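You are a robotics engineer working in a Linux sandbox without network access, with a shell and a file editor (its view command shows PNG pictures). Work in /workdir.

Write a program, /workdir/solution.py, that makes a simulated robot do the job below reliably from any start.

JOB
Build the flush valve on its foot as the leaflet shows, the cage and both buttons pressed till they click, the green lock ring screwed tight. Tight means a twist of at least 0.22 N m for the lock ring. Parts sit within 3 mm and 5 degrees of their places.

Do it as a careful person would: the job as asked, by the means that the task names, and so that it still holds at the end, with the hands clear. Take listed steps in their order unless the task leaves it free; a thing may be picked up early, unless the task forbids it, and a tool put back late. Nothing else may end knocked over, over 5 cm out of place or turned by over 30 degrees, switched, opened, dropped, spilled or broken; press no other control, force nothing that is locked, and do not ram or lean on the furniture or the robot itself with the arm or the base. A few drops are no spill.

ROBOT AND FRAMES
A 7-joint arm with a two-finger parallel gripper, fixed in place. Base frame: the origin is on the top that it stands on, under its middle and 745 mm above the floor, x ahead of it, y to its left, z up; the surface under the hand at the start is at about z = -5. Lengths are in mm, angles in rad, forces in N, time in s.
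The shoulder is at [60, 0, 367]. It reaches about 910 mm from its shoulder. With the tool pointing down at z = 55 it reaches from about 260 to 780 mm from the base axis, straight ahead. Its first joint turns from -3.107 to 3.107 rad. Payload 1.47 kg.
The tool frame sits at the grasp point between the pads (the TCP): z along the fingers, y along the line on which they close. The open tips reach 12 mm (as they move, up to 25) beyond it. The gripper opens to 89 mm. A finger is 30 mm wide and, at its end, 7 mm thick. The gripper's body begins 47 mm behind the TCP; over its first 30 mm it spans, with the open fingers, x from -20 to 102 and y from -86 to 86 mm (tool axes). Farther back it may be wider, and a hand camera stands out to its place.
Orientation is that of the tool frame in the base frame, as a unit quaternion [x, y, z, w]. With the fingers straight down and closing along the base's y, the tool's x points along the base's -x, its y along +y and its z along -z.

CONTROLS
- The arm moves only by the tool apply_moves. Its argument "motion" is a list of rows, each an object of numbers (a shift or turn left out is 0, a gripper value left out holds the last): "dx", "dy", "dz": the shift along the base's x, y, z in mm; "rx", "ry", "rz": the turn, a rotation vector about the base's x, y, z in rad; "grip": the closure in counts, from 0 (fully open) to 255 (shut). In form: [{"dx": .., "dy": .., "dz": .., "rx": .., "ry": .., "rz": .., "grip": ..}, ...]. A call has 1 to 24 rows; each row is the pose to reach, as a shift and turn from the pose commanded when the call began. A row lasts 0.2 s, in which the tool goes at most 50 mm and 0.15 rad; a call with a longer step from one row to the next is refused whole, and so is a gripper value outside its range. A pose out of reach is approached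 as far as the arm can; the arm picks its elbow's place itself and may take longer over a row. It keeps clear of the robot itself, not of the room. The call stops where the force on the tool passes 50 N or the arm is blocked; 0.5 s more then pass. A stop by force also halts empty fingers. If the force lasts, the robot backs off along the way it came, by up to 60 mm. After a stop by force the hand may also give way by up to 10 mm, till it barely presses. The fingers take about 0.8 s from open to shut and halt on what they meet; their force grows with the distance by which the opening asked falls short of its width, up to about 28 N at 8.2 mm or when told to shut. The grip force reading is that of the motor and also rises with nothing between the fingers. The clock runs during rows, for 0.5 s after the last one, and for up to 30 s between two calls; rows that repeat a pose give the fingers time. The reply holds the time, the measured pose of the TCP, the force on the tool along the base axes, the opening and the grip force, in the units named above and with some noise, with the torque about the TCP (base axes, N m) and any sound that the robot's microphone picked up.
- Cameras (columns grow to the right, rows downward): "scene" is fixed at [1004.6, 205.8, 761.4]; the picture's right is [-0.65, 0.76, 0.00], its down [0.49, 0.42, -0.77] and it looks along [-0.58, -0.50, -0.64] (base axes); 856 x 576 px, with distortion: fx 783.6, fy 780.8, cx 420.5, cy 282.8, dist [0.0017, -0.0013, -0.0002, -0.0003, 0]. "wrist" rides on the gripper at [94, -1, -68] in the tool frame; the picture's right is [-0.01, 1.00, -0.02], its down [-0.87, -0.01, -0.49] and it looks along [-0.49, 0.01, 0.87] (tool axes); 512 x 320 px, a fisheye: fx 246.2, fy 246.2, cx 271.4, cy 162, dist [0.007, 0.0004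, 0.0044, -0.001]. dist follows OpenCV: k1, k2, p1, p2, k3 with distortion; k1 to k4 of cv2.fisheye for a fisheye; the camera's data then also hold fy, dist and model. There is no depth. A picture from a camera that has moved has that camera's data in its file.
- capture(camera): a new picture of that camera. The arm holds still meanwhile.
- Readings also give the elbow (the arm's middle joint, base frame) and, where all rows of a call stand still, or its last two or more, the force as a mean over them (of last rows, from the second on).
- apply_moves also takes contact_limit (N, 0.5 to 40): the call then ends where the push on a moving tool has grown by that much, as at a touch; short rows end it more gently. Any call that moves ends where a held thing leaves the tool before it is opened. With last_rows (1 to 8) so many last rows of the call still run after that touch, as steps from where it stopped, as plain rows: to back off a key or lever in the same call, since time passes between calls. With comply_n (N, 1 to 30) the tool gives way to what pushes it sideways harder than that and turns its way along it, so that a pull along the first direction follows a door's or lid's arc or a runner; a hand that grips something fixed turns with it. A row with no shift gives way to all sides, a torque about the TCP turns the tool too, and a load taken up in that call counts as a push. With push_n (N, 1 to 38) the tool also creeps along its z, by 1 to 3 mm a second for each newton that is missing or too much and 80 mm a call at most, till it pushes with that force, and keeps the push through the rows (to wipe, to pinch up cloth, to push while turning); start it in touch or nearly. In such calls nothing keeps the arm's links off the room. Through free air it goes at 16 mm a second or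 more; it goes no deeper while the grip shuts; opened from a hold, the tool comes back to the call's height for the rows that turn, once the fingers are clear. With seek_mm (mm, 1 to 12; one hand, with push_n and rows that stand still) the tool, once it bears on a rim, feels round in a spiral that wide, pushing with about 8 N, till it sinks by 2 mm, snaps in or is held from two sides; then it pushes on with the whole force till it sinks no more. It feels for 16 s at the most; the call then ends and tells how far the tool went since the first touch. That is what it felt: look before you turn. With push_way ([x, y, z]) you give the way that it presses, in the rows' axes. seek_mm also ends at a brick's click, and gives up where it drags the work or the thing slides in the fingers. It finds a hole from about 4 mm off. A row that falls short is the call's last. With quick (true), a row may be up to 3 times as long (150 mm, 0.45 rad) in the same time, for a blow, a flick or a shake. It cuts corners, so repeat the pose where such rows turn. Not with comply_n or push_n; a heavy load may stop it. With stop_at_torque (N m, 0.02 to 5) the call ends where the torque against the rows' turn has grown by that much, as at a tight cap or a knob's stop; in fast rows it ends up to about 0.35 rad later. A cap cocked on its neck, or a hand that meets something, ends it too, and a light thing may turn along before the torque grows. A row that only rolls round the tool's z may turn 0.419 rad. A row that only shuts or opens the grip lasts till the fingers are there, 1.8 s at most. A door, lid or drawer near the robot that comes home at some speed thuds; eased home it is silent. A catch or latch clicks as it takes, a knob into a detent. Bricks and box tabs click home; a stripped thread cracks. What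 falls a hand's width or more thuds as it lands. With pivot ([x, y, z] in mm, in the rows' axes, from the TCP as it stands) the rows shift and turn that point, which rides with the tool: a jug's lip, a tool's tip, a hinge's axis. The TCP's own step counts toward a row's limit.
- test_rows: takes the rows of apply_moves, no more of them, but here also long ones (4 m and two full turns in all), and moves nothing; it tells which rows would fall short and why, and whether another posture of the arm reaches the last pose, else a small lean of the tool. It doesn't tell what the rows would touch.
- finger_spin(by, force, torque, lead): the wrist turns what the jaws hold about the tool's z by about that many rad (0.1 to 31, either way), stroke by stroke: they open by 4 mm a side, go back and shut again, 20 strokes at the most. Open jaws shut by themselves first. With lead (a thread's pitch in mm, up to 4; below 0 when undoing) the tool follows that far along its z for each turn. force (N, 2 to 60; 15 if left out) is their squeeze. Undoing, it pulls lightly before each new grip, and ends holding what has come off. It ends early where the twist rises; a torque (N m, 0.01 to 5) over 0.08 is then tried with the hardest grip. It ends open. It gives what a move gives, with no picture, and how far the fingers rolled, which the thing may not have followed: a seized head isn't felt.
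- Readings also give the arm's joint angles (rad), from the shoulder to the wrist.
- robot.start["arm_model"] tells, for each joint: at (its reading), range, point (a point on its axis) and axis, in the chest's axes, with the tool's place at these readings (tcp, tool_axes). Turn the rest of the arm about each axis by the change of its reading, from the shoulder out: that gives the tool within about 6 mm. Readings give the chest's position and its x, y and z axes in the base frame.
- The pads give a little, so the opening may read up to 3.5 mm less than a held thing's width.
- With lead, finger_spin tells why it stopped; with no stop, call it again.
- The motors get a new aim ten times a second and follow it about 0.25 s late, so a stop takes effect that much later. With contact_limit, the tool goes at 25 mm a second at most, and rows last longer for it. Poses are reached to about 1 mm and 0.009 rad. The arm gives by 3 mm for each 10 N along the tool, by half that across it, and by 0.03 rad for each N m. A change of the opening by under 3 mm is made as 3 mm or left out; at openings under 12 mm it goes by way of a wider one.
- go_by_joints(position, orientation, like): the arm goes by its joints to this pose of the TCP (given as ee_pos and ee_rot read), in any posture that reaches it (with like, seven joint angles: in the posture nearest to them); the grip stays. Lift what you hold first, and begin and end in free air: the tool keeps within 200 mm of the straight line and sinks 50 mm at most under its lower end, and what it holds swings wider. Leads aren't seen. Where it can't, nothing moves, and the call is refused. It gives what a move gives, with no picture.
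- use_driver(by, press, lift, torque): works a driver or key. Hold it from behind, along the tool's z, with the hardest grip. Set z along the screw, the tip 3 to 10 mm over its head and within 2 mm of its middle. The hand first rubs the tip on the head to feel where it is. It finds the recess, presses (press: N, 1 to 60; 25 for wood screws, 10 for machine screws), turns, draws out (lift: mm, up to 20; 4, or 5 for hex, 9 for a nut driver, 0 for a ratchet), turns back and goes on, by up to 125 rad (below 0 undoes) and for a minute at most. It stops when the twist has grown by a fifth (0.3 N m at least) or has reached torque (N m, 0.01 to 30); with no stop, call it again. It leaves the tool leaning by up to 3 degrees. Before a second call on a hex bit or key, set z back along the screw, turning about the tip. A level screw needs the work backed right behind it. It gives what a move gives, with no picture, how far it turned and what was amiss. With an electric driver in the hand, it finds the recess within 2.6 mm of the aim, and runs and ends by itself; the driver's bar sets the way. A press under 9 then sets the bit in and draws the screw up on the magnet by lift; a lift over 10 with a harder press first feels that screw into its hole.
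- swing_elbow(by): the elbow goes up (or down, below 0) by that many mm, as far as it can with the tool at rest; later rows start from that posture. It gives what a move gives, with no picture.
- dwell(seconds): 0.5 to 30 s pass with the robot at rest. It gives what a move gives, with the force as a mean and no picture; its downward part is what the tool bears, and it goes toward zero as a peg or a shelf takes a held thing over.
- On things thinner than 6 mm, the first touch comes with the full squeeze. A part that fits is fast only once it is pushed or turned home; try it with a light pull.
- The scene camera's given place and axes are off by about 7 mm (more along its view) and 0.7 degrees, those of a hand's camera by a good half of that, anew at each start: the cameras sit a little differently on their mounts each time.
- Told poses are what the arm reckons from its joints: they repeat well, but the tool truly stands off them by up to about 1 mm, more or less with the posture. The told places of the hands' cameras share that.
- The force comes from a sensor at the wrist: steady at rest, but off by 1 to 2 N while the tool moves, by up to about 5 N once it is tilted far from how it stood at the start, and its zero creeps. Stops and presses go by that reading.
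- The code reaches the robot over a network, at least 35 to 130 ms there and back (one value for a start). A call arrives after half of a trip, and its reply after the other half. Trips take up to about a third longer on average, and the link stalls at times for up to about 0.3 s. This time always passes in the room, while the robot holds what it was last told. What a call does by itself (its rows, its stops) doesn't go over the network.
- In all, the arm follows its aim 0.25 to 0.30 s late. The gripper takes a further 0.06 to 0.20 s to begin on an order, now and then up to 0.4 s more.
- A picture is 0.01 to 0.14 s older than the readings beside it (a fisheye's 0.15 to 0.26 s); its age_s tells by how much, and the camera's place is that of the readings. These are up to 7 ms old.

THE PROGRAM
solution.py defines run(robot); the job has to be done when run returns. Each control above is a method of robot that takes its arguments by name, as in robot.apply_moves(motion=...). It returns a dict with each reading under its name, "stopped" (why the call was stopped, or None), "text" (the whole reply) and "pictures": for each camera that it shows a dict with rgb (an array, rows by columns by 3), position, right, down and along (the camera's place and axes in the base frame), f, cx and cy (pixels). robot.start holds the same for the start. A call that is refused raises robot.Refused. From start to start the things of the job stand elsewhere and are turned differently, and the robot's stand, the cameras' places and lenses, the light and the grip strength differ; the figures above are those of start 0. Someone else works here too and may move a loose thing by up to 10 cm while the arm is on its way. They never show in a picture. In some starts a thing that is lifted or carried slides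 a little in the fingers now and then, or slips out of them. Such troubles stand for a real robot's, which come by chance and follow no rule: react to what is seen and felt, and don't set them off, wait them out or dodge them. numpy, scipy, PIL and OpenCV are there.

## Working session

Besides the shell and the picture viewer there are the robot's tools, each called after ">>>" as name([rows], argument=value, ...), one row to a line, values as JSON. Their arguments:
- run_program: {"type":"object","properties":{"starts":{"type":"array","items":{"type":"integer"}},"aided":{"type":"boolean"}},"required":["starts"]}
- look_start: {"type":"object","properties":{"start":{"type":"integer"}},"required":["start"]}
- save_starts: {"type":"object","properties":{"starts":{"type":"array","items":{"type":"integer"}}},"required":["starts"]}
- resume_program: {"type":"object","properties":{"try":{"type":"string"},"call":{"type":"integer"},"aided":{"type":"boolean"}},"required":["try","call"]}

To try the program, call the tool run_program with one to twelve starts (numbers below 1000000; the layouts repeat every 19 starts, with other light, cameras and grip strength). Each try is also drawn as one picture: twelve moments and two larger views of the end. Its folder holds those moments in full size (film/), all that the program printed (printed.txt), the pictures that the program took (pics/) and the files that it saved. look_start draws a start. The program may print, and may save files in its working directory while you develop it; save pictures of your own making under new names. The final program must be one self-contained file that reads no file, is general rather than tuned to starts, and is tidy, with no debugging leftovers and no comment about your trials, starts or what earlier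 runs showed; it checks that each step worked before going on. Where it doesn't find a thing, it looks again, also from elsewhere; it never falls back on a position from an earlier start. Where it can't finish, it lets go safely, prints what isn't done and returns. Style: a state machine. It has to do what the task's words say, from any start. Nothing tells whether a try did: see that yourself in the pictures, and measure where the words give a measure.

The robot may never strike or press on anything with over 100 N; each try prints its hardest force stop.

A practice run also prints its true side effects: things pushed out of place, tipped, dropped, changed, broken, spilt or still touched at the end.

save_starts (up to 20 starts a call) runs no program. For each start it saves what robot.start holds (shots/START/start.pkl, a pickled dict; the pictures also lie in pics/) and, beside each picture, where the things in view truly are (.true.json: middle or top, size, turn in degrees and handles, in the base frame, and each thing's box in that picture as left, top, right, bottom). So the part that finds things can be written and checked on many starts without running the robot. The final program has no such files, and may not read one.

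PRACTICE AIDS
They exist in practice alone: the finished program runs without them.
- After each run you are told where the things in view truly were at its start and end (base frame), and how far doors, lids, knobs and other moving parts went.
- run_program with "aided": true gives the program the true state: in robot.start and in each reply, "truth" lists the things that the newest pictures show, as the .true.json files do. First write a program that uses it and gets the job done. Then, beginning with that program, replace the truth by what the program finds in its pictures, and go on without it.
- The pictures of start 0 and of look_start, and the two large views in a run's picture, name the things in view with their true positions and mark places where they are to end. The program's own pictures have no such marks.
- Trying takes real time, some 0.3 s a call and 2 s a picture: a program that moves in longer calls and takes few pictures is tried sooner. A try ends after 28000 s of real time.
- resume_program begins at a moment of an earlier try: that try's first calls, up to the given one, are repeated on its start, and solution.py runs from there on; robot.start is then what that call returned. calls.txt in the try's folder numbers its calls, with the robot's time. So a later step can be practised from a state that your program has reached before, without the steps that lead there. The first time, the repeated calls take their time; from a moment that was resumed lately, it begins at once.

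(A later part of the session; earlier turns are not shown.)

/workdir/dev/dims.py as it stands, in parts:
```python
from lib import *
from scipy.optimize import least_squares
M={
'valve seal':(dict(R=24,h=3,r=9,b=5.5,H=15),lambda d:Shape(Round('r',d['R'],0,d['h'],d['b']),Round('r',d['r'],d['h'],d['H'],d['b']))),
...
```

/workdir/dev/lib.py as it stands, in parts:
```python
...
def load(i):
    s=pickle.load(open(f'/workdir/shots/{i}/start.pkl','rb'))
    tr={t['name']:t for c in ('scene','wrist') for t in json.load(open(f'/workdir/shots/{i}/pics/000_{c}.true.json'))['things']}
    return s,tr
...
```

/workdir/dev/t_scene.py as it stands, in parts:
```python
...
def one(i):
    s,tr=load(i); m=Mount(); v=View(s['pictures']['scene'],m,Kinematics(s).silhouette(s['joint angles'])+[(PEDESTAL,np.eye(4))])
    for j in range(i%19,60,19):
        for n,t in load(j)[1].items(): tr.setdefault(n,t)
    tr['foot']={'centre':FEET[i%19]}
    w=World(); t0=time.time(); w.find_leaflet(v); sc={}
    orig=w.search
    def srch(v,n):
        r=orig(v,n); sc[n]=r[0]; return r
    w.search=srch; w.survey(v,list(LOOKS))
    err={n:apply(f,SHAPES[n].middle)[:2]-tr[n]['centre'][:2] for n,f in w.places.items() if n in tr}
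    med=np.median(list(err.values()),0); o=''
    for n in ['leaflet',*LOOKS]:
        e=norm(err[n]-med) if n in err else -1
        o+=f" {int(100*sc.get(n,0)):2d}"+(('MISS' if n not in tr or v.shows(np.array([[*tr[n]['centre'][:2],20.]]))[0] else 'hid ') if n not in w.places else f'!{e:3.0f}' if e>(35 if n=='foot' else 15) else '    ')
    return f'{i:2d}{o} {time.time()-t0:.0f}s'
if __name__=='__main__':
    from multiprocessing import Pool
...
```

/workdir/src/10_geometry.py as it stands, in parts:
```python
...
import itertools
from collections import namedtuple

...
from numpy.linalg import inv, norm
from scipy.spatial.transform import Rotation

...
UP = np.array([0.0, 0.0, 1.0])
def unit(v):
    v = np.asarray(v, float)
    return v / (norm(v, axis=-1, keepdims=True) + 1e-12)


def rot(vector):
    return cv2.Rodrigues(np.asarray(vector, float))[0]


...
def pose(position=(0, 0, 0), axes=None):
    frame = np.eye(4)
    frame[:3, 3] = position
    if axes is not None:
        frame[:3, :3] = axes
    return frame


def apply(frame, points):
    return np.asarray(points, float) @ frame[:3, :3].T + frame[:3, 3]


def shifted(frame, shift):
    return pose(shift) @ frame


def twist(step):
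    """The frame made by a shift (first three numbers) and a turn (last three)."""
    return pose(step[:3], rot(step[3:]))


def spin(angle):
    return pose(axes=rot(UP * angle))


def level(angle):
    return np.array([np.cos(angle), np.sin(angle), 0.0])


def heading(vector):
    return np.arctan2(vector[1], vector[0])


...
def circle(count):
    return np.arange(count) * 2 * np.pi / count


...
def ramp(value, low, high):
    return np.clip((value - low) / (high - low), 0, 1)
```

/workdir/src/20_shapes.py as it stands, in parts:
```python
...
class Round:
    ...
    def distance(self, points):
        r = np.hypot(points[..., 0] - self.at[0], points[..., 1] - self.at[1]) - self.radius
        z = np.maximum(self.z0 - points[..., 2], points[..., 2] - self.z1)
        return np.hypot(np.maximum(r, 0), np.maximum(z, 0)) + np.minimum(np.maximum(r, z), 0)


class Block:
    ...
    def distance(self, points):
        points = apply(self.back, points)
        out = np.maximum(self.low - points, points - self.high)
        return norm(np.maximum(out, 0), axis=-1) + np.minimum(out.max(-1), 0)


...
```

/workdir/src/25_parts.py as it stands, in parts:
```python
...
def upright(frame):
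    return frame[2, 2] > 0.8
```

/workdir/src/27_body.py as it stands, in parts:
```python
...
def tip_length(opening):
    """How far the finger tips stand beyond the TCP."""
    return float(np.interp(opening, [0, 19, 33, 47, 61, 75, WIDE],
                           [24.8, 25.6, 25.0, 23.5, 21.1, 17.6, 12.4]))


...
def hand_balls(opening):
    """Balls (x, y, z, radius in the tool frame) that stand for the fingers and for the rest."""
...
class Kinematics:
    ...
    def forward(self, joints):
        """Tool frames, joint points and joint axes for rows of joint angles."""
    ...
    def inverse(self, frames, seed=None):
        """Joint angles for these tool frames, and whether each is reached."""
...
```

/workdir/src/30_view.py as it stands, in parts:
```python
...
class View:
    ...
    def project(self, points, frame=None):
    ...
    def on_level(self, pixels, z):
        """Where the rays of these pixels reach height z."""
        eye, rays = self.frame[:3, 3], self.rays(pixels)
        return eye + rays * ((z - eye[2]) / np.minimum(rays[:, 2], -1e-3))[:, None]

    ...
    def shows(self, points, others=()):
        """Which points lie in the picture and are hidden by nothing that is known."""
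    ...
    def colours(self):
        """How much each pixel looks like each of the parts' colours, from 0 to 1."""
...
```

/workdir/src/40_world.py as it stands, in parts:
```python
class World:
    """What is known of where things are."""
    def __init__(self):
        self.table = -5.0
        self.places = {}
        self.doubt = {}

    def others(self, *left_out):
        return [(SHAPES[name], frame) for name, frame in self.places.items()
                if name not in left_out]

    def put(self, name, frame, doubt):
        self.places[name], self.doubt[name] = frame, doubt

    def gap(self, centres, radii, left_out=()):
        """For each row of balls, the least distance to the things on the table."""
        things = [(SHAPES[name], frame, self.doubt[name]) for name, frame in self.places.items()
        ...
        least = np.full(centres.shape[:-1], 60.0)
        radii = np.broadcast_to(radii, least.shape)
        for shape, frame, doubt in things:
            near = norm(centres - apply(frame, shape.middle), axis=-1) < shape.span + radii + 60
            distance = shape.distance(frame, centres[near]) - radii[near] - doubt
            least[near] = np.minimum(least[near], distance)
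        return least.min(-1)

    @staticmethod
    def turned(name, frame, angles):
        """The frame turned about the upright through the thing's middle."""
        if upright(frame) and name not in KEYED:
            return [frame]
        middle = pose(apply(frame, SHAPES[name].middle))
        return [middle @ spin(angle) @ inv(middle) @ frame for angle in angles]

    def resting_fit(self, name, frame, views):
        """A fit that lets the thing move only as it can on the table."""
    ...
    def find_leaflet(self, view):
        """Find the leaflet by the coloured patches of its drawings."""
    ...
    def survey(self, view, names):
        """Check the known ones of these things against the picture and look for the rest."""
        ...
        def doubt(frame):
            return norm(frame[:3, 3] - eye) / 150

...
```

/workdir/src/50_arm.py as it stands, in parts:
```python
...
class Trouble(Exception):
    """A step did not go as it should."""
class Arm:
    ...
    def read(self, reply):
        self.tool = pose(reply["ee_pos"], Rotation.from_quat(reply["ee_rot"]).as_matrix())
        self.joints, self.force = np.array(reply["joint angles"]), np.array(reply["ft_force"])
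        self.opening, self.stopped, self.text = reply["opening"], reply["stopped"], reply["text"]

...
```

>>> run_program(starts=[13])

```text
start 13: the program ran to its end; ended at 1 s after 12 calls; force stops 0; side effects: none; picture: runs/007_start13/film.png
truly, at the start (base frame, mm): valve seal middle [483.0, -274.0, 0.0], turned 99.0 degrees; overflow tube middle [267.0, -31.0, 45.0], turned -170.0 degrees; float middle [371.0, -45.0, 7.0], turned -62.0 degrees; button bracket middle [215.0, -240.0, 3.0], turned -161.0 degrees; valve cage middle [155.0, -279.0, 19.0], turned -6.0 degrees; lock ring middle [510.0, -106.0, 5.0], turned 86.0 degrees; full flush button middle [601.0, -289.0, 1.0], turned 144.0 degrees; half flush button middle [633.0, -25.0, -1.0], turned -28.0 degrees; leaflet middle [375.0, -447.0, 125.0], turned 179.0 degrees
truly, at the end (base frame, mm): valve seal middle [483.0, -274.0, 0.0], turned 99.0 degrees; overflow tube middle [267.0, -31.0, 45.0], turned -170.0 degrees; float middle [371.0, -45.0, 7.0], turned -62.0 degrees; button bracket middle [215.0, -240.0, 3.0], turned -161.0 degrees; valve cage middle [155.0, -279.0, 19.0], turned -6.0 degrees; lock ring middle [510.0, -106.0, 5.0], turned 86.0 degrees; full flush button middle [601.0, -289.0, 1.0], turned 144.0 degrees; half flush button middle [633.0, -25.0, -1.0], turned -28.0 degrees; leaflet middle [375.0, -447.0, 125.0], turned 179.0 degrees
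base axes)
[27, -155, 30] 0.7 [[-0.2   1.85 -0.05  3.05  0.66 -1.66  1.67]] [False] {'stopped': None, 'would fall short': 'row 1, 2, 3, 4 (row 1: joint 2, 7 at its end (1 is at the shoulder); short by 43.0 mm and 0.157 rad; no clear posture reaches the last pose from here)'} would fall short: row 1, 2, 3, 4 (row 1: joint 2, 7 at its end (1 is at the shoulder); short by 43.0 mm and 0.157 rad; no clear posture reaches the last pose from here)
[27, -155, 30] 0.9 [[-3.05  0.88 -0.12  3.08  2.1   1.29  2.31]] [ True] {'stopped': None, 'would fall short': 'row 1, 2, 3, 4 (row 1: joint 2, 7 at its end (1 is at the shoulder); short by 43.0 mm and 0.157 rad; no clear posture reaches the last pose from here)'} would fall short: row 1, 2, 3, 4 (row 1: joint 2, 7 at its end (1 is at the shoulder); short by 43.0 mm and 0.157 rad; no clear posture reaches the last pose from here)
[177, -139, 22] 0 [[-0.87  0.41  0.    3.12  0.   -0.39 -0.04]] [ True] {'stopped': None, 'would fall short': 'row 1, 2, 3, 4 (row 1: joint 2, 7 at its end (1 is at the shoulder); short by 43.0 mm and 0.157 rad; no clear posture reaches the last pose from here; it does with the tool turned by [-0.175, 0.192, 0.0] rad about the base axes)'} would fall short: row 1, 2, 3, 4 (row 1: joint 2, 7 at its end (1 is at the shoulder); short by 43.0 mm and 0.157 rad; no clear posture reaches the last pose from here; it does with the tool turned by [-0.175, 0.192, 0.0] rad about the base axes)
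[177, -139, 22] 0.3 [[-0.86  0.93 -0.03  3.15 -0.04 -1.24 -0.03]] [ True] {'stopped': None, 'would fall short': 'row 1, 2, 3, 4 (row 1: joint 2, 7 at its end (1 is at the shoulder); short by 43.0 mm and 0.157 rad; no clear posture reaches the last pose from here; it does with the tool turned by [-0.332, 0.367, -0.157] rad about the base axes)'} would fall short: row 1, 2, 3, 4 (row 1: joint 2, 7 at its end (1 is at the shoulder); short by 43.0 mm and 0.157 rad; no clear posture reaches the last pose from here; it does with the tool turned by [-0.332, 0.367, -0.157] rad about the base axes)
[177, -139, 22] 0.6 [[-0.94  1.52 -0.01  3.02 -0.08 -1.66 -0.12]] [False] {'stopped': None, 'would fall short': 'row 1, 2, 3, 4 (row 1: joint 2, 7 at its end (1 is at the shoulder); short by 43.0 mm and 0.157 rad; no clear posture reaches the last pose from here)'} would fall short: row 1, 2, 3, 4 (row 1: joint 2, 7 at its end (1 is at the shoulder); short by 43.0 mm and 0.157 rad; no clear posture reaches the last pose from here)
```

```bash
cd /workdir && sed 's/} would.*//' runs/007_start13/printed.txt; cat > /tmp/near.py <<'E'
import sys; sys.path.insert(0,'/workdir/dev')
from lib import *
s,tr=load(17); k=Kinematics(s); print(s['joint angles'])
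def down(p,az,lean=0):
    y=level(az); z=rot(y*lean)@-UP; return pose(p,np.c_[np.cross(y,z),y,z])
for p in ([27,-155,30],[213,-46,100],[177,-139,22]):
  for lean in (0,-.2,-.4,-.6,-.8):
    T=down(p,heading(p-SHOULDER)-np.pi/2,lean); q,ok=k.inverse(T); b=np.r_[hand_balls(60)]
    print(p,lean,q,ok,(PEDESTAL.distance(np.eye(4),apply(T,b[:,:3]))-b[:,3]).min().round())
for i in (43,44,22): print(i,{n:t['centre'] for n,t in load(i)[1].items()})
E
OPENBLAS_NUM_THREADS=1 python3 /tmp/near.py
```

```text
[300, 0, 50] 0 [[ 0.    0.2  -0.    3.01  0.   -0.07 -1.57]] [ True] {'stopped': None, 'would fall short': 'row 1, 2, 3, 4 (row 1: joint 2, 7 at its end (1 is at the shoulder); short by 43.0 mm and 0.157 rad; another posture of the arm reaches the last pose)'
[900, 0, 50] 0 [[ 0.    1.56 -0.    0.27  0.    1.27 -1.57]] [False] {'stopped': None, 'would fall short': 'row 1, 2, 3, 4 (row 1: joint 2, 7 at its end (1 is at the shoulder); short by 43.0 mm and 0.157 rad; no clear posture reaches the last pose from here)'
[213, -46, 100] 0 [[-0.29 -0.76  0.    3.16 -0.    0.53 -0.29]] [False] {'stopped': None, 'would fall short': 'row 1, 2, 3, 4 (row 1: joint 2, 7 at its end (1 is at the shoulder); short by 43.0 mm and 0.157 rad; another posture of the arm reaches the last pose)'
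[213, -46, 100] 0.4 [[-0.6  -2.02  0.13  3.16  0.36  2.03 -0.53]] [False] {'stopped': None, 'would fall short': 'row 1, 2, 3, 4 (row 1: joint 2, 7 at its end (1 is at the shoulder); short by 43.0 mm and 0.157 rad; no clear posture reaches the last pose from here; it does with the tool turned by [0.244, 0.0, 0.105] rad about the base axes)'
[213, -46, 100] 0.7 [[-3.05 -1.29 -1.59  3.16 -2.    2.01  2.94]] [False] {'stopped': None, 'would fall short': 'row 1, 2, 3, 4 (row 1: joint 2, 7 at its end (1 is at the shoulder); short by 43.0 mm and 0.157 rad; no clear posture reaches the last pose from here; it does with the tool turned by [0.401, 0.0, 0.332] rad about the base axes)'
[27, -155, 30] 0 [[-1.78  0.37  0.    3.16  0.   -0.43 -0.05]] [False] {'stopped': None, 'would fall short': 'row 1, 2, 3, 4 (row 1: joint 2, 7 at its end (1 is at the shoulder); short by 43.0 mm and 0.157 rad; no clear posture reaches the last pose from here; it does with the tool turned by [0.209, 0.157, 0.0] rad about the base axes)'
[27, -155, 30] 0.4 [[-1.69  1.27 -0.08  3.14 -0.07 -1.66  0.04]] [False] {'stopped': None, 'would fall short': 'row 1, 2, 3, 4 (row 1: joint 2, 7 at its end (1 is at the shoulder); short by 43.0 mm and 0.157 rad; no clear posture reaches the last pose from here; it does with the tool turned by [0.524, -0.087, 0.0] rad about the base axes)'
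[27, -155, 30] 0.7 [[-0.2   1.85 -0.05  3.05  0.66 -1.66  1.67]] [False] {'stopped': None, 'would fall short': 'row 1, 2, 3, 4 (row 1: joint 2, 7 at its end (1 is at the shoulder); short by 43.0 mm and 0.157 rad; no clear posture reaches the last pose from here)'
[27, -155, 30] 0.9 [[-3.05  0.88 -0.12  3.08  2.1   1.29  2.31]] [ True] {'stopped': None, 'would fall short': 'row 1, 2, 3, 4 (row 1: joint 2, 7 at its end (1 is at the shoulder); short by 43.0 mm and 0.157 rad; no clear posture reaches the last pose from here)'
[177, -139, 22] 0 [[-0.87  0.41  0.    3.12  0.   -0.39 -0.04]] [ True] {'stopped': None, 'would fall short': 'row 1, 2, 3, 4 (row 1: joint 2, 7 at its end (1 is at the shoulder); short by 43.0 mm and 0.157 rad; no clear posture reaches the last pose from here; it does with the tool turned by [-0.175, 0.192, 0.0] rad about the base axes)'
[177, -139, 22] 0.3 [[-0.86  0.93 -0.03  3.15 -0.04 -1.24 -0.03]] [ True] {'stopped': None, 'would fall short': 'row 1, 2, 3, 4 (row 1: joint 2, 7 at its end (1 is at the shoulder); short by 43.0 mm and 0.157 rad; no clear posture reaches the last pose from here; it does with the tool turned by [-0.332, 0.367, -0.157] rad about the base axes)'
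[177, -139, 22] 0.6 [[-0.94  1.52 -0.01  3.02 -0.08 -1.66 -0.12]] [False] {'stopped': None, 'would fall short': 'row 1, 2, 3, 4 (row 1: joint 2, 7 at its end (1 is at the shoulder); short by 43.0 mm and 0.157 rad; no clear posture reaches the last pose from here)'
[1.269, -0.777, -0.7, 2.424, -0.476, 1.382, -2.316]
[27, -155, 30] 0 [[-1.78  0.37 -0.    3.16 -0.   -0.43  0.  ]] [False] -9.0
[27, -155, 30] -0.2 [[-1.78  0.25  0.    3.09 -0.    0.01  0.  ]] [ True] 4.0
[27, -155, 30] -0.4 [[-1.78  0.28  0.    2.93  0.    0.33 -0.  ]] [ True] 10.0
[27, -155, 30] -0.6 [[-1.78  0.38  0.    2.76  0.    0.6  -0.  ]] [ True] 8.0
[27, -155, 30] -0.8 [[-1.78  0.52  0.    2.58  0.    0.84  0.  ]] [ True] 7.0
[213, -46, 100] 0 [[-0.29 -0.76  0.    3.16  0.    0.53 -0.  ]] [False] 26.0
[213, -46, 100] -0.2 [[-0.29 -0.31  0.    3.16  0.    0.5  -0.  ]] [ True] 44.0
[213, -46, 100] -0.4 [[-0.29 -0.12  0.    2.98  0.    0.68 -0.  ]] [ True] 41.0
[213, -46, 100] -0.6 [[-0.29  0.06  0.    2.81  0.    0.87  0.  ]] [ True] 39.0
[213, -46, 100] -0.8 [[-0.29  0.25  0.    2.64  0.    1.06  0.  ]] [ True] 38.0
[177, -139, 22] 0 [[-0.87  0.41  0.    3.12  0.   -0.39  0.  ]] [ True] -8.0
[177, -139, 22] -0.2 [[-0.87  0.31  0.    3.01  0.    0.02 -0.  ]] [ True] 2.0
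[177, -139, 22] -0.4 [[-0.87  0.34  0.    2.85  0.    0.35 -0.  ]] [ True] 14.0
[177, -139, 22] -0.6 [[-0.87  0.44  0.    2.68  0.    0.62  0.  ]] [ True] 30.0
[177, -139, 22] -0.8 [[-0.87  0.57  0.    2.49  0.    0.87  0.  ]] [ True] 43.0
43 {'valve seal': [260.0, 292.0, -2.0], 'overflow tube': [533.0, 463.0, 43.0], 'float': [497.0, 169.0, 5.0], 'button bracket': [451.0, -12.0, 1.0], 'valve cage': [314.0, -82.0, 17.0], 'lock ring': [182.0, 75.0, 3.0], 'full flush button': [691.0, 170.0, -1.0], 'half flush button': [425.0, 152.0, -3.0], 'button stand': [576.0, 311.0, 4.0]}
44 {'valve seal': [525.0, 238.0, -1.0], 'overflow tube': [542.0, 143.0, 44.0], 'float': [262.0, 180.0, 6.0], 'button bracket': [223.0, 27.0, 2.0], 'valve cage': [336.0, -48.0, 20.0], 'lock ring': [496.0, 82.0, 4.0], 'full flush button': [370.0, 105.0, 0.0], 'half flush button': [439.0, 207.0, -2.0]}
22 {'valve seal': [506.0, 504.0, 4.0], 'overflow tube': [110.0, 311.0, 49.0], 'float': [294.0, 388.0, 10.0], 'button bracket': [408.0, 329.0, 6.0], 'valve cage': [213.0, 108.0, 23.0], 'lock ring': [403.0, 154.0, 8.0], 'full flush button': [66.0, 447.0, 4.0], 'half flush button': [189.0, 414.0, 3.0], 'button stand': [311.0, 604.0, 9.0]}
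```

```bash
cd /workdir && cat > src/60_plan.py <<'E'
# ---------------------------------------------------------------- planning

# How a part is held: where on its axis, its width there, and how far the pads reach below that.
HOLDS_STANDING = {
    "valve seal": (10, 17.4, 6.2), "overflow tube": (91, 28, 13), "float": (21, 48, 7),
    "valve cage": (96, 37, 14), "button bracket": (4.5, 54, 3.4), "lock ring": (17, 49, 7)}
HOLDS_LYING = {
    "valve cage": [(60, 58, 16), (99, 37, 10)], "overflow tube": [(70, 28, 12)],
    "float": [(26, 48, 16)], "lock ring": [(23.5, 49, 16)],
    "full flush button": [(57.6, 21.8, 10.5)], "half flush button": [(57.7, 15.6, 7.8)]}
# In the leaflet's order: the height of a part's underside once it is home, and where it enters.
SEATS = {
    "valve seal": (32, 72), "overflow tube": (35, 72), "float": (63, 140), "valve cage": (23.5, 140),
    "button bracket": (103.5, 140), "lock ring": (111.5, 140),
    "half flush button": (106.5, 124), "full flush button": (106.5, 124)}
TOO_DEAR = 40

# A grasp serves to "mount" a part, to "stand" it up, or only to "fetch" it to a handier spot.
Grasp = namedtuple("Grasp", "tool width opening use cost")


def pointing(across, lean):
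    """Tool axes that close along across and lean about it."""
    along = rot(across * lean) @ unit(across * across[2] - UP)
    return np.c_[np.cross(across, along), across, along]


def pinch(point, across, lean, width, drop):
    """The tool frame that holds point with the pads' lowest corner drop mm below it."""
    axes, sine, cosine = pointing(across, lean), abs(np.sin(lean)), np.cos(lean)
    aside = max(0, 15 - drop / (sine + cosine)) * ramp(sine, 0, 0.3)
    depth = (drop - (15 - aside) * sine) / cosine
    return pose(point - axes @ [-np.sign(axes[2, 0]) * aside, 0, tip_length(width) - depth], axes)


def grasps(name, place):
    """All ways to take hold of a part that rests at place."""
    if upright(place):
        height, width, drop = HOLDS_STANDING[name]
        turns = circle(24)
        if name in KEYED:
            turns = turns[abs(np.cos(turns)) < (0.55 if name == "button bracket" else 0.75)]
        most = {"lock ring": 0, "valve cage": 0, "button bracket": 0}.get(name, 0.45)
        for turn, lean in itertools.product(turns, np.arange(-4, 5) * 0.2):
            across = level(heading(place[:3, 0]) + turn)
            yield Grasp(pinch(apply(place, height * UP), across, lean, width, drop), width,
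                        width + 16, "mount" if abs(lean) <= most else "fetch", 4 * abs(lean))
        return
    axis = place[:3, 2]
    side = unit(np.cross(axis, UP))
    for flip, lean in itertools.product((1, -1), np.arange(-7, 8) * 0.125):
        for rank, (height, width, drop) in enumerate(HOLDS_LYING[name]):
            for roll in (0,) if name in SOCKETS else (0, -0.2, 0.2, -0.4, 0.4):
                tool = pinch(apply(place, height * UP), flip * rot(axis * roll) @ side,
                             flip * lean, width, drop * (1 - abs(roll)))
                opening, cost = min(width + 20, WIDE), 1.5 * rank + 4 * abs(roll)
                if lean > 0.2:
                    yield Grasp(tool, width, opening, "mount" if name in SOCKETS else "stand",
                                cost + 3 * abs(lean - 0.65))
                yield Grasp(tool, width, opening, "fetch", cost + abs(lean))
        if name in SOCKETS:
            middle = apply(place, 32 * UP)
            for skew in np.arange(-6, 6) * np.pi / 12:
                width, opening = (8, 24 + 24 * abs(skew)) if abs(skew) < 1.1 else (63, 84)
                yield Grasp(pinch(middle, flip * rot(UP * skew) @ side, lean, width,
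                                  middle[2] - place[2, 3] + 3),
                            width, opening, "fetch", 1 + 2 * abs(np.sin(2 * skew)) + abs(lean))


def backed_off(tools, share=1.0):
    """The tool frames from which these are approached."""
    return pose(15 * UP) @ tools @ pose(-55 * share * UP)


class Planner:
    """Chooses grasps, places and ways that the arm reaches without touching anything."""

    def __init__(self, arm, world):
        self.arm, self.world, self.kinematics = arm, world, arm.kinematics
        self.failures = []

    def gaps(self, tools, joints, opening, left_out=(), load=None, floor=0.0):
        """The least clearance of the arm, the hand and its load (points in the tool frame)."""
        fingers, rest = hand_balls(round(opening))
        if load is not None:
            fingers = np.r_[fingers, np.c_[load, np.zeros(len(load))]]
        hand = np.r_[fingers, rest]
        fore, upper = self.kinematics.balls(joints)
        centres = hand[:, :3] @ tools[:, :3, :3].transpose(0, 2, 1) + tools[:, None, :3, 3]
        body = centres[:, len(fingers):, None]
        folded = np.minimum((norm(body - upper[:, None], axis=3).min(2) - rest[:, 3]).min(1) - 60,
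                            norm(body[:, -2] - fore, axis=2).min(1) - 80)
        centres, radii = np.hstack([centres, fore]), np.r_[hand[:, 3], [62] * fore.shape[1]]
        heights = centres[..., 2] - radii - self.world.table
        low = heights[:, :len(fingers)].min(1) - floor
        return np.min([self.world.gap(centres, radii, left_out), folded,
                       (PEDESTAL.distance(np.eye(4), centres) - radii).min(1),
                       heights[:, len(fingers):].min(1) + 4, np.where(low < -0.3, 4 * low, 60)], 0)

    def prices(self, stages, opening, left_out=(), load=None):
        """The cost of each of several moves, given as stages of tool frames."""
        joints, strain, least = None, 0, 60
        for tools in stages:
            joints, reached = self.kinematics.inverse(tools, joints)
            strain = np.maximum(strain, self.kinematics.strain(joints) + 100 * ~reached)
            least = np.minimum(least, self.gaps(tools, joints, opening, left_out, load))
        cost = strain + 4 * ramp(-least, -14, 0) ** 2 + 3 * np.maximum(-least, 0)
        for failed in self.failures:
            cost += 8 * ((norm(stages[0][:, :3, 3] - failed[:3, 3], axis=1) < 20)
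                         & (norm(stages[0][:, :3, :3] - failed[:3, :3], axis=(1, 2)) < 0.45))
        return cost + 0.15 * abs(joints - self.arm.joints).sum(1)

    def cheapest(self, tools, opening):
        """The handiest of these tool frames, or None."""
        cost = self.prices([np.array(tools)], opening)
        return tools[cost.argmin()] if cost.min() < 12 else None

    def seat(self, name):
        return self.world.places["foot"] @ pose([*SOCKETS.get(name, (0, 0)), SEATS[name][0]])

    def goal(self, name, grasp, grip):
        """The cost and the frame of the best place for a part that sits at grip in the tool."""
        if grasp.use == "mount":
            places = [self.seat(name) @ spin(a) for a in circle(1 if name in KEYED else 24)]
            extra, rise = 0, SEATS[name][1] - SEATS[name][0] + 12
        else:
            rest = STANDING if grasp.use == "stand" else grasp.tool @ grip
            lift = 0 if grasp.use == "stand" else -self.world.table
            rest = shifted(rest, lift * UP - apply(rest, SHAPES[name].middle) * (1, 1, 0))
            spots, costs = self.world.free_spots(name, grasp.tool[:3, 3])
            places = [pose(spot) @ spin(a) @ rest for spot in spots for a in circle(12)]
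            extra, rise = np.repeat(costs, 12), 45
        if not places:
            return np.inf, None
        tools = np.array(places) @ inv(grip)
        cost = extra + self.prices([tools, pose(rise / 2 * UP) @ tools, pose(rise * UP) @ tools,
                                    backed_off(tools)], grasp.width + 10, [name])
        return cost.min(), places[cost.argmin()]

    def grasp(self, name):
        """The best grasp for bringing this part a step nearer to its seat."""
        place, options = self.world.places[name], []
        by_opening = sorted(grasps(name, place), key=lambda grasp: grasp.opening)
        for opening, group in itertools.groupby(by_opening, lambda grasp: grasp.opening):
            group = list(group)
            tools = np.array([grasp.tool for grasp in group])
            costs = self.prices([tools, backed_off(tools, 0.4), backed_off(tools)], opening, [name])
            for grasp, cost in zip(group, costs):
                cost += grasp.cost + 6 * (grasp.use == "fetch")
                if cost < TOO_DEAR and name in KEYED:
                    balls = hand_balls(round(grasp.width))[0]
                    depth = balls[:, 3] - SHAPES[name].distance(place, apply(grasp.tool, balls[:, :3]))
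                    cost += 4 * max(0, depth.max() - 0.6)
                options.append(grasp._replace(cost=cost))
        best, lowest = None, TOO_DEAR
        for grasp in sorted(options, key=lambda option: option.cost)[:60]:
            if grasp.cost + 0.5 > lowest:
                break
            cost = grasp.cost + self.goal(name, grasp, inv(grasp.tool) @ place)[0]
            if cost < lowest:
                best, lowest = grasp, cost
        if best is None:
            raise Trouble(f"no way to take the {name}")
        log("grasp", name, best.use, best.width, "cost", best.cost, lowest, "z", best.tool[:3, 2], "x", best.tool[:3, 0])  #DBG
        return best

    def way(self, goal, load=None):
        """Tool frames of a clear way to goal, no higher than it has to be."""
        arm, kinematics = self.arm, self.kinematics
        (last,), (reached,) = kinematics.inverse(goal)
        if not reached:
            raise Trouble("a pose is out of reach")
        best = -np.inf, None
        for height in (0, 110, 160, 210, 260, 320, 400):
            stops = [arm.joints]
            for frame, joints in ((arm.tool, arm.joints), (goal, last)):
                raised = shifted(frame, max(0, height - frame[2, 3]) * UP)
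                stops.append(kinematics.inverse(raised, joints)[0][0])
            stops.append(last)
            joints = np.concatenate([np.linspace(a, b, 2 + int(abs(b - a).max() / 0.025))
                                     for a, b in zip(stops, stops[1:])])
            tools = kinematics.forward(joints)[0]
            gaps = self.gaps(tools, joints, arm.opening, load=load, floor=32)
            travel = np.r_[0, np.cumsum(abs(np.diff(joints, axis=0)).max(1))]
            needed = np.minimum(gaps[0] - 2 + 40 * travel, gaps[-1] - 2 + 40 * (travel[-1] - travel))
            spare = (gaps - np.minimum(needed, 15)).min()
            if spare > best[0]:
                best = spare, [*tools[1:-1], goal]
            if spare >= 0:
                break
        log("way", height, "spare", best[0], "q", last)  #DBG
        if best[0] < -13:
            raise Trouble("no clear way")
        return best[1]


E
python3 - <<'E'
p='/workdir/src/40_world.py'; s=open(p).read()
s=s.replace('''        self.doubt = {}
''','''        self.doubt = {}
        self.overview = None
        self.ground = [SHOULDER[:2]]
''')
s=s.replace('''        self.places[name], self.doubt[name] = frame, doubt
''','''        self.places[name], self.doubt[name] = frame, doubt
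        if doubt < 3 or name == "leaflet":
            self.ground.append(frame[:2, 3])
''')
s=s.replace('''    @staticmethod
    def turned''','''    def free_spots(self, name, near):
        """A few roomy spots of bare table in easy reach, with a cost for each."""
        spots = np.array([(SHOULDER + reach * level(angle)) * (1, 1, 0) + self.table * UP
                          for reach in range(290, 590, 30) for angle in circle(90)])
        hull = cv2.convexHull(np.array(self.ground, np.float32))
        spots = spots[[cv2.pointPolygonTest(hull, spot[:2], True) > -60 for spot in spots]]
        columns = spots[:, None] + np.outer([10, 60, 110], UP)
        room = np.minimum(self.gap(columns, 55, [name]),
                          PEDESTAL.distance(np.eye(4), columns).min(1) - 80)
        around = [reach * level(angle) for reach in (15, 30, 45, 60) for angle in circle(16)]
        patches = (spots[:, None] + around).reshape(-1, 3)
        view = self.overview
        clutter = np.maximum.reduce([norm(view.grain, axis=2), *view.colours.values()])
        clutter = cv2.remap(clutter, view.project(patches).astype(np.float32).reshape(len(spots), -1, 2),
                            None, cv2.INTER_LINEAR)
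        clutter = np.where(view.shows(patches, self.others()).reshape(clutter.shape), clutter, 0.35)
        cost = (5 * ramp(-room, -45, 0) ** 2 + np.maximum(-room, 0) + 5 * clutter.mean(1)
                + (norm(spots - near, axis=1) + norm(spots - self.places["foot"][:3, 3], axis=1)) / 300)
        chosen = []
        for index in np.argsort(cost):
            if len(chosen) < 3 and all(norm(spots[index] - spots[i]) > 70 for i in chosen):
                chosen.append(index)
        return spots[chosen], cost[chosen] - cost.min()

    @staticmethod
    def turned''')
s+='''    def align(self, view, rough):
        """Correct a fixed camera, and the rough places seen by it, from those now known well."""
        middles = {name: apply(frame, SHAPES[name].middle) for name, frame in rough.items()}
        pixels = {name: view.project(middle) for name, middle in middles.items()}
        sure = [name for name in rough if name in self.places and self.doubt[name] < 3]
        points = np.array([apply(self.places[name], SHAPES[name].middle) for name in sure])

        def misses(error):
            seen = view.project(points, view.told @ twist(error)) - [pixels[name] for name in sure]
            return np.r_[seen.ravel(), error / [7, 7, 12, 0.012, 0.012, 0.012]]

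        view.mount.error = least_squares(misses, view.mount.error, loss="soft_l1", x_scale="jac").x
        for name in set(rough) & set(self.places) - set(sure):
            middle = apply(self.places[name], SHAPES[name].middle)
            self.places[name] = shifted(self.places[name],
                                        view.on_level(pixels[name], middle[2])[0] - middle)
        self.find_leaflet(view)

    def set_table(self, height):
        for name, frame in self.places.items():
            self.places[name] = shifted(frame, (height - self.table) * UP)
        self.table = height


'''
s=s.replace("\n\n\n    def align","\n\n    def align")
open(p,'w').write(s)
p='/workdir/src/10_geometry.py'; s=open(p).read()
s=s.replace("from scipy.spatial","from scipy.optimize import least_squares\nfrom scipy.spatial")
open(p,'w').write(s)
E
cat >> dev/lib.py <<'E'

_logf=None
def log(*a):
    t=' '.join(f'{x:.2f}' if isinstance(x,(float,np.floating)) else str(x) for x in a)
    if _logf: _logf.write(t+'\n'); _logf.flush()
    else: print(t)
E
cat > dev/t_plan.py <<'E'
from lib import *
import lib,os
class Fake:
    def __init__(s,st): s.start=st
def setup(i):
    s,tr=load(i); a=Arm(Fake(s)); v=a.view('scene',s); w=World(); w.overview=v
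    f=f'/tmp/w{i}.pkl'
    if os.path.exists(f): w.places=pickle.load(open(f,'rb'))
    else:
        w.find_leaflet(v); w.survey(v,list(LOOKS)); pickle.dump(w.places,open(f,'wb'))
    rough=dict(w.places)
    for n,f in rough.items():
        if n in tr and n!='leaflet':
            d=np.r_[tr[n]['centre'][:2]-apply(f,SHAPES[n].middle)[:2],0]; w.put(n,shifted(f,d),1.5)
        else: w.put(n,f,6)
    w.align(v,rough); w.doubt['foot']=.5
    return a,w,Planner(a,w)
def one(i):
    a,w,p=setup(i); out=[]; lib.log=lambda *x: out.append(x); o=f'{i:2d}'
    t0=time.time()
    for n in SEATS:
        o+=' | '+n.split()[0 if n in SOCKETS else -1][:4]
        for k in range(3):
            if n not in w.places: break
            try: g=p.grasp(n)
            except Trouble as e: o+=' FAIL'; break
            x=out[-1]; o+=f' {g.use[0]}{x[6]:.0f}/{np.degrees(np.arccos(-g.tool[2,2])):.0f}'+(f'w{g.width:.0f}' if g.use=='fetch' or g.width==37 and g.use=='stand' else '')
            c,pl=p.goal(n,g,inv(g.tool)@w.places[n]); w.put(n,pl,1)
            if g.use=='mount': break
        w.put(n,p.seat(n),.5)
    return o+f' {time.time()-t0:.0f}s'
if __name__=='__main__':
    from multiprocessing import Pool
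    cv2.setNumThreads(1)
    for r in Pool(2).imap(one,eval(sys.argv[1])): print(r,flush=True)
E
cd dev && export OPENBLAS_NUM_THREADS=1 && time python3 t_plan.py '[*range(19),22,43,44]'
```

```text
 0 | seal m3/0 | tube m2/11 | floa m2/0 | cage f8/7w58 f7/0w58 f7/0w58 | brac m3/0 | ring m1/0 | half m8/29 | full f9/21w63 m6/29 13s
 1 | seal m4/0 | tube m2/0 | floa m3/0 | cage f10/27w58 f9/23w58 f9/23w58 | brac | ring | half m4/14 | full m4/21 18s
 2 | seal m3/0 | tube m1/0 | floa m1/0 | cage FAIL | brac m4/0 | ring m1/0 | half f8/0w8 m2/21 | full m4/14 11s
 3 | seal m3/0 | tube m1/0 | floa m2/0 | cage FAIL | brac m3/0 | ring f8/11w49 m1/0 | half m3/21 | full m5/21 11s
 4 | seal m3/0 | tube m1/0 | floa m1/0 | cage FAIL | brac m2/0 | ring m1/0 | half m3/21 | full f8/21w8 m5/14 12s
 5 | seal m3/0 | tube m3/23 | floa m2/0 | cage FAIL | brac m4/0 | ring m1/0 | half f13/7w63 m3/21 | full f7/0w22 m4/21 12s
 6 | seal m3/0 | tube m1/0 | floa m2/11 | cage f9/7w37 FAIL | brac f9/23w54 m2/0 | ring m2/0 | half m2/21 | full f18/36w63 m4/14 16s
 7 | seal m3/0 | tube m1/0 | floa m1/0 | cage FAIL | brac m2/0 | ring f9/23w49 m1/0 | half m3/21 | full f7/0w22 m5/14 12s
 8 | seal m3/0 | tube m3/23 | floa m1/0 | cage FAIL | brac m3/0 | ring f8/11w49 m1/0 | half f10/36w63 m3/14 | full f29/29w22 f7/0w22 m7/14 14s
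 9 | seal m4/0 | tube m2/0 | floa m3/0 | cage | brac m5/0 | ring | half m3/21 | full m5/14 4s
10 | seal m3/0 | tube m1/0 | floa m2/11 | cage FAIL | brac f9/23w54 m3/0 | ring m1/0 | half f9/21w16 m2/21 | full m3/21 11s
11 | seal m3/0 | tube m0/0 | floa m1/0 | cage f9/7w37 f8/23w58 f8/23w58 | brac m2/0 | ring f7/11w49 m1/0 | half f10/21w8 m3/21 | full f7/0w22 f6/0w22 f6/0w22 18s
12 | seal m3/0 | tube m5/23 | floa m2/0 | cage FAIL | brac m7/0 | ring f9/23w49 m2/0 | half m3/21 | full m4/14 12s
13 | seal m3/0 | tube m3/23 | floa m2/0 | cage f9/11w58 FAIL | brac m2/0 | ring m1/0 | half m3/21 | full m6/14 17s
14 | seal m3/0 | tube m1/0 | floa m2/0 | cage f7/7w58 f8/7w58 f8/7w58 | brac m5/0 | ring m1/0 | half m3/14 | full f7/7w22 m3/21 24s
15 | seal f12/34w17 m4/0 | tube m2/0 | floa m3/0 | cage | brac m3/0 | ring | half f9/21w16 m3/21 | full f8/7w22 m6/14 7s
16 | seal m3/0 | tube m0/0 | floa m1/0 | cage FAIL | brac m3/0 | ring m1/0 | half f7/7w16 m2/21 | full m6/21 12s
17 | seal m4/0 | tube m1/0 | floa m2/0 | cage | brac m3/0 | ring | half m5/14 | full m4/14 3s
18 | seal m3/0 | tube m1/0 | floa m1/0 | cage FAIL | brac m2/0 | ring f9/23w49 m1/0 | half m4/14 | full m4/14 11s
22 | seal m3/0 | tube | floa m1/0 | cage f9/24w58 FAIL | brac m2/0 | ring m1/0 | half | full m3/21 12s
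43 | seal m3/0 | tube m1/0 | floa m1/0 | cage f7/7w58 FAIL | brac m3/0 | ring | half f12/36w63 m2/14 | full f7/0w22 m4/14 16s
44 | seal m3/0 | tube m1/0 | floa m2/11 | cage f8/0w37 FAIL | brac f10/34w54 m2/0 | ring m2/0 | half m2/21 | full f17/36w63 m4/14 15s
real	5m35.610s
user	10m30.450s
sys	0m0.555s
```

```bash
cd /workdir && sed -i 's/side = unit(np.cross(axis, UP))/side = unit(np.cross(UP, axis))/' src/60_plan.py && python3 - <<'E'
p='/workdir/src/60_plan.py'; s=open(p).read()
s=s.replace('''        best, lowest = None, TOO_DEAR
        for grasp in sorted(options, key=lambda option: option.cost)[:60]:
            if grasp.cost + 0.5 > lowest:
                break
''','''        best, lowest, tried = None, TOO_DEAR, Counter()
        for grasp in sorted(options, key=lambda option: option.cost):
            tried[grasp.use] += 1
            if grasp.cost + 1 > lowest or tried[grasp.use] > (30 if grasp.use == "mount" else 10):
                continue
''')
open(p,'w').write(s)
E
sed -i 's/from collections import namedtuple/from collections import Counter, namedtuple/' src/10_geometry.py
cd dev && export OPENBLAS_NUM_THREADS=1 && time python3 t_plan.py '[*range(19),22,43,44]'
```

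```text
 0 | seal m3/0 | tube m2/11 | floa m2/0 | cage s2/36 m1/0 | brac m3/0 | ring m1/0 | half m3/36 | full f9/21w63 m6/21 3s
 1 | seal m4/0 | tube m2/0 | floa m3/0 | cage f10/27w58 s5/48 m2/0 | brac | ring | half f8/0w16 m4/36 | full m5/14 5s
 2 | seal m3/0 | tube m1/0 | floa m1/0 | cage s6/42 m1/0 | brac m4/0 | ring m1/0 | half m4/21 | full m5/14 4s
 3 | seal m3/0 | tube m1/0 | floa m2/0 | cage f8/7w58 s2/36 m2/0 | brac m3/0 | ring f8/11w49 m1/0 | half m2/29 | full m3/36 3s
 4 | seal m3/0 | tube m1/0 | floa m1/0 | cage s3/37 m1/0 | brac m2/0 | ring m1/0 | half m1/36 | full f8/21w8 m5/21 4s
 5 | seal m3/0 | tube m3/23 | floa m2/0 | cage s8/27 m2/0 | brac m4/0 | ring m1/0 | half f13/7w63 m2/36 | full m4/29 4s
 6 | seal m3/0 | tube m1/0 | floa m2/11 | cage s7/37 m1/0 | brac f9/23w54 m2/0 | ring m2/0 | half m3/21 | full f18/36w63 m3/14 4s
 7 | seal m3/0 | tube m1/0 | floa m1/0 | cage s6/43 m1/0 | brac m2/0 | ring f9/23w49 m1/0 | half f8/29w16 m2/36 | full m5/21 5s
 8 | seal m3/0 | tube m3/23 | floa m1/0 | cage f7/7w58 s4/14 m1/0 | brac m3/0 | ring f8/11w49 m1/0 | half f10/36w63 m2/21 | full m26/29 5s
 9 | seal m4/0 | tube m2/0 | floa m3/0 | cage | brac m5/0 | ring | half m4/36 | full m4/14 3s
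10 | seal m3/0 | tube m1/0 | floa m2/11 | cage f7/0w58 s4/37 m1/0 | brac f9/23w54 m3/0 | ring m1/0 | half m2/29 | full m2/36 5s
11 | seal m3/0 | tube m0/0 | floa m1/0 | cage s9/43w37 m1/0 | brac m2/0 | ring f7/11w49 m1/0 | half f10/21w8 m3/21 | full m4/43 4s
12 | seal m3/0 | tube m5/23 | floa m2/0 | cage s4/37 m2/0 | brac m7/0 | ring f9/23w49 m2/0 | half m2/29 | full m5/14 4s
13 | seal m3/0 | tube m3/23 | floa m2/0 | cage f9/11w58 s2/36 m2/0 | brac m2/0 | ring m1/0 | half m2/36 | full m6/21 5s
14 | seal m3/0 | tube m1/0 | floa m2/0 | cage s4/37 m2/0 | brac m5/0 | ring m1/0 | half m3/29 | full m2/36 4s
15 | seal f12/34w17 m4/0 | tube m2/0 | floa m3/0 | cage | brac m3/0 | ring | half m2/36 | full m3/36 3s
16 | seal m3/0 | tube m0/0 | floa m1/0 | cage s2/36 m1/0 | brac m3/0 | ring m1/0 | half m1/36 | full m6/14 3s
17 | seal m4/0 | tube m1/0 | floa m2/0 | cage | brac m3/0 | ring | half m2/36 | full m5/14 2s
18 | seal m3/0 | tube m1/0 | floa m1/0 | cage s6/42 m1/0 | brac m2/0 | ring f9/23w49 m1/0 | half m1/36 | full m3/29 4s
22 | seal m3/0 | tube | floa m1/0 | cage s4/48 m1/0 | brac m2/0 | ring m1/0 | half | full m3/21 2s
43 | seal m3/0 | tube m1/0 | floa m1/0 | cage s4/42 m1/0 | brac m3/0 | ring | half f12/36w63 m5/14 | full f7/0w22 m3/21 5s
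44 | seal m3/0 | tube m1/0 | floa m2/11 | cage s7/37 m1/0 | brac f10/34w54 m2/0 | ring m2/0 | half m2/21 | full f17/36w63 m4/14 4s
real	0m45.603s
user	1m26.319s
sys	0m0.309s
```

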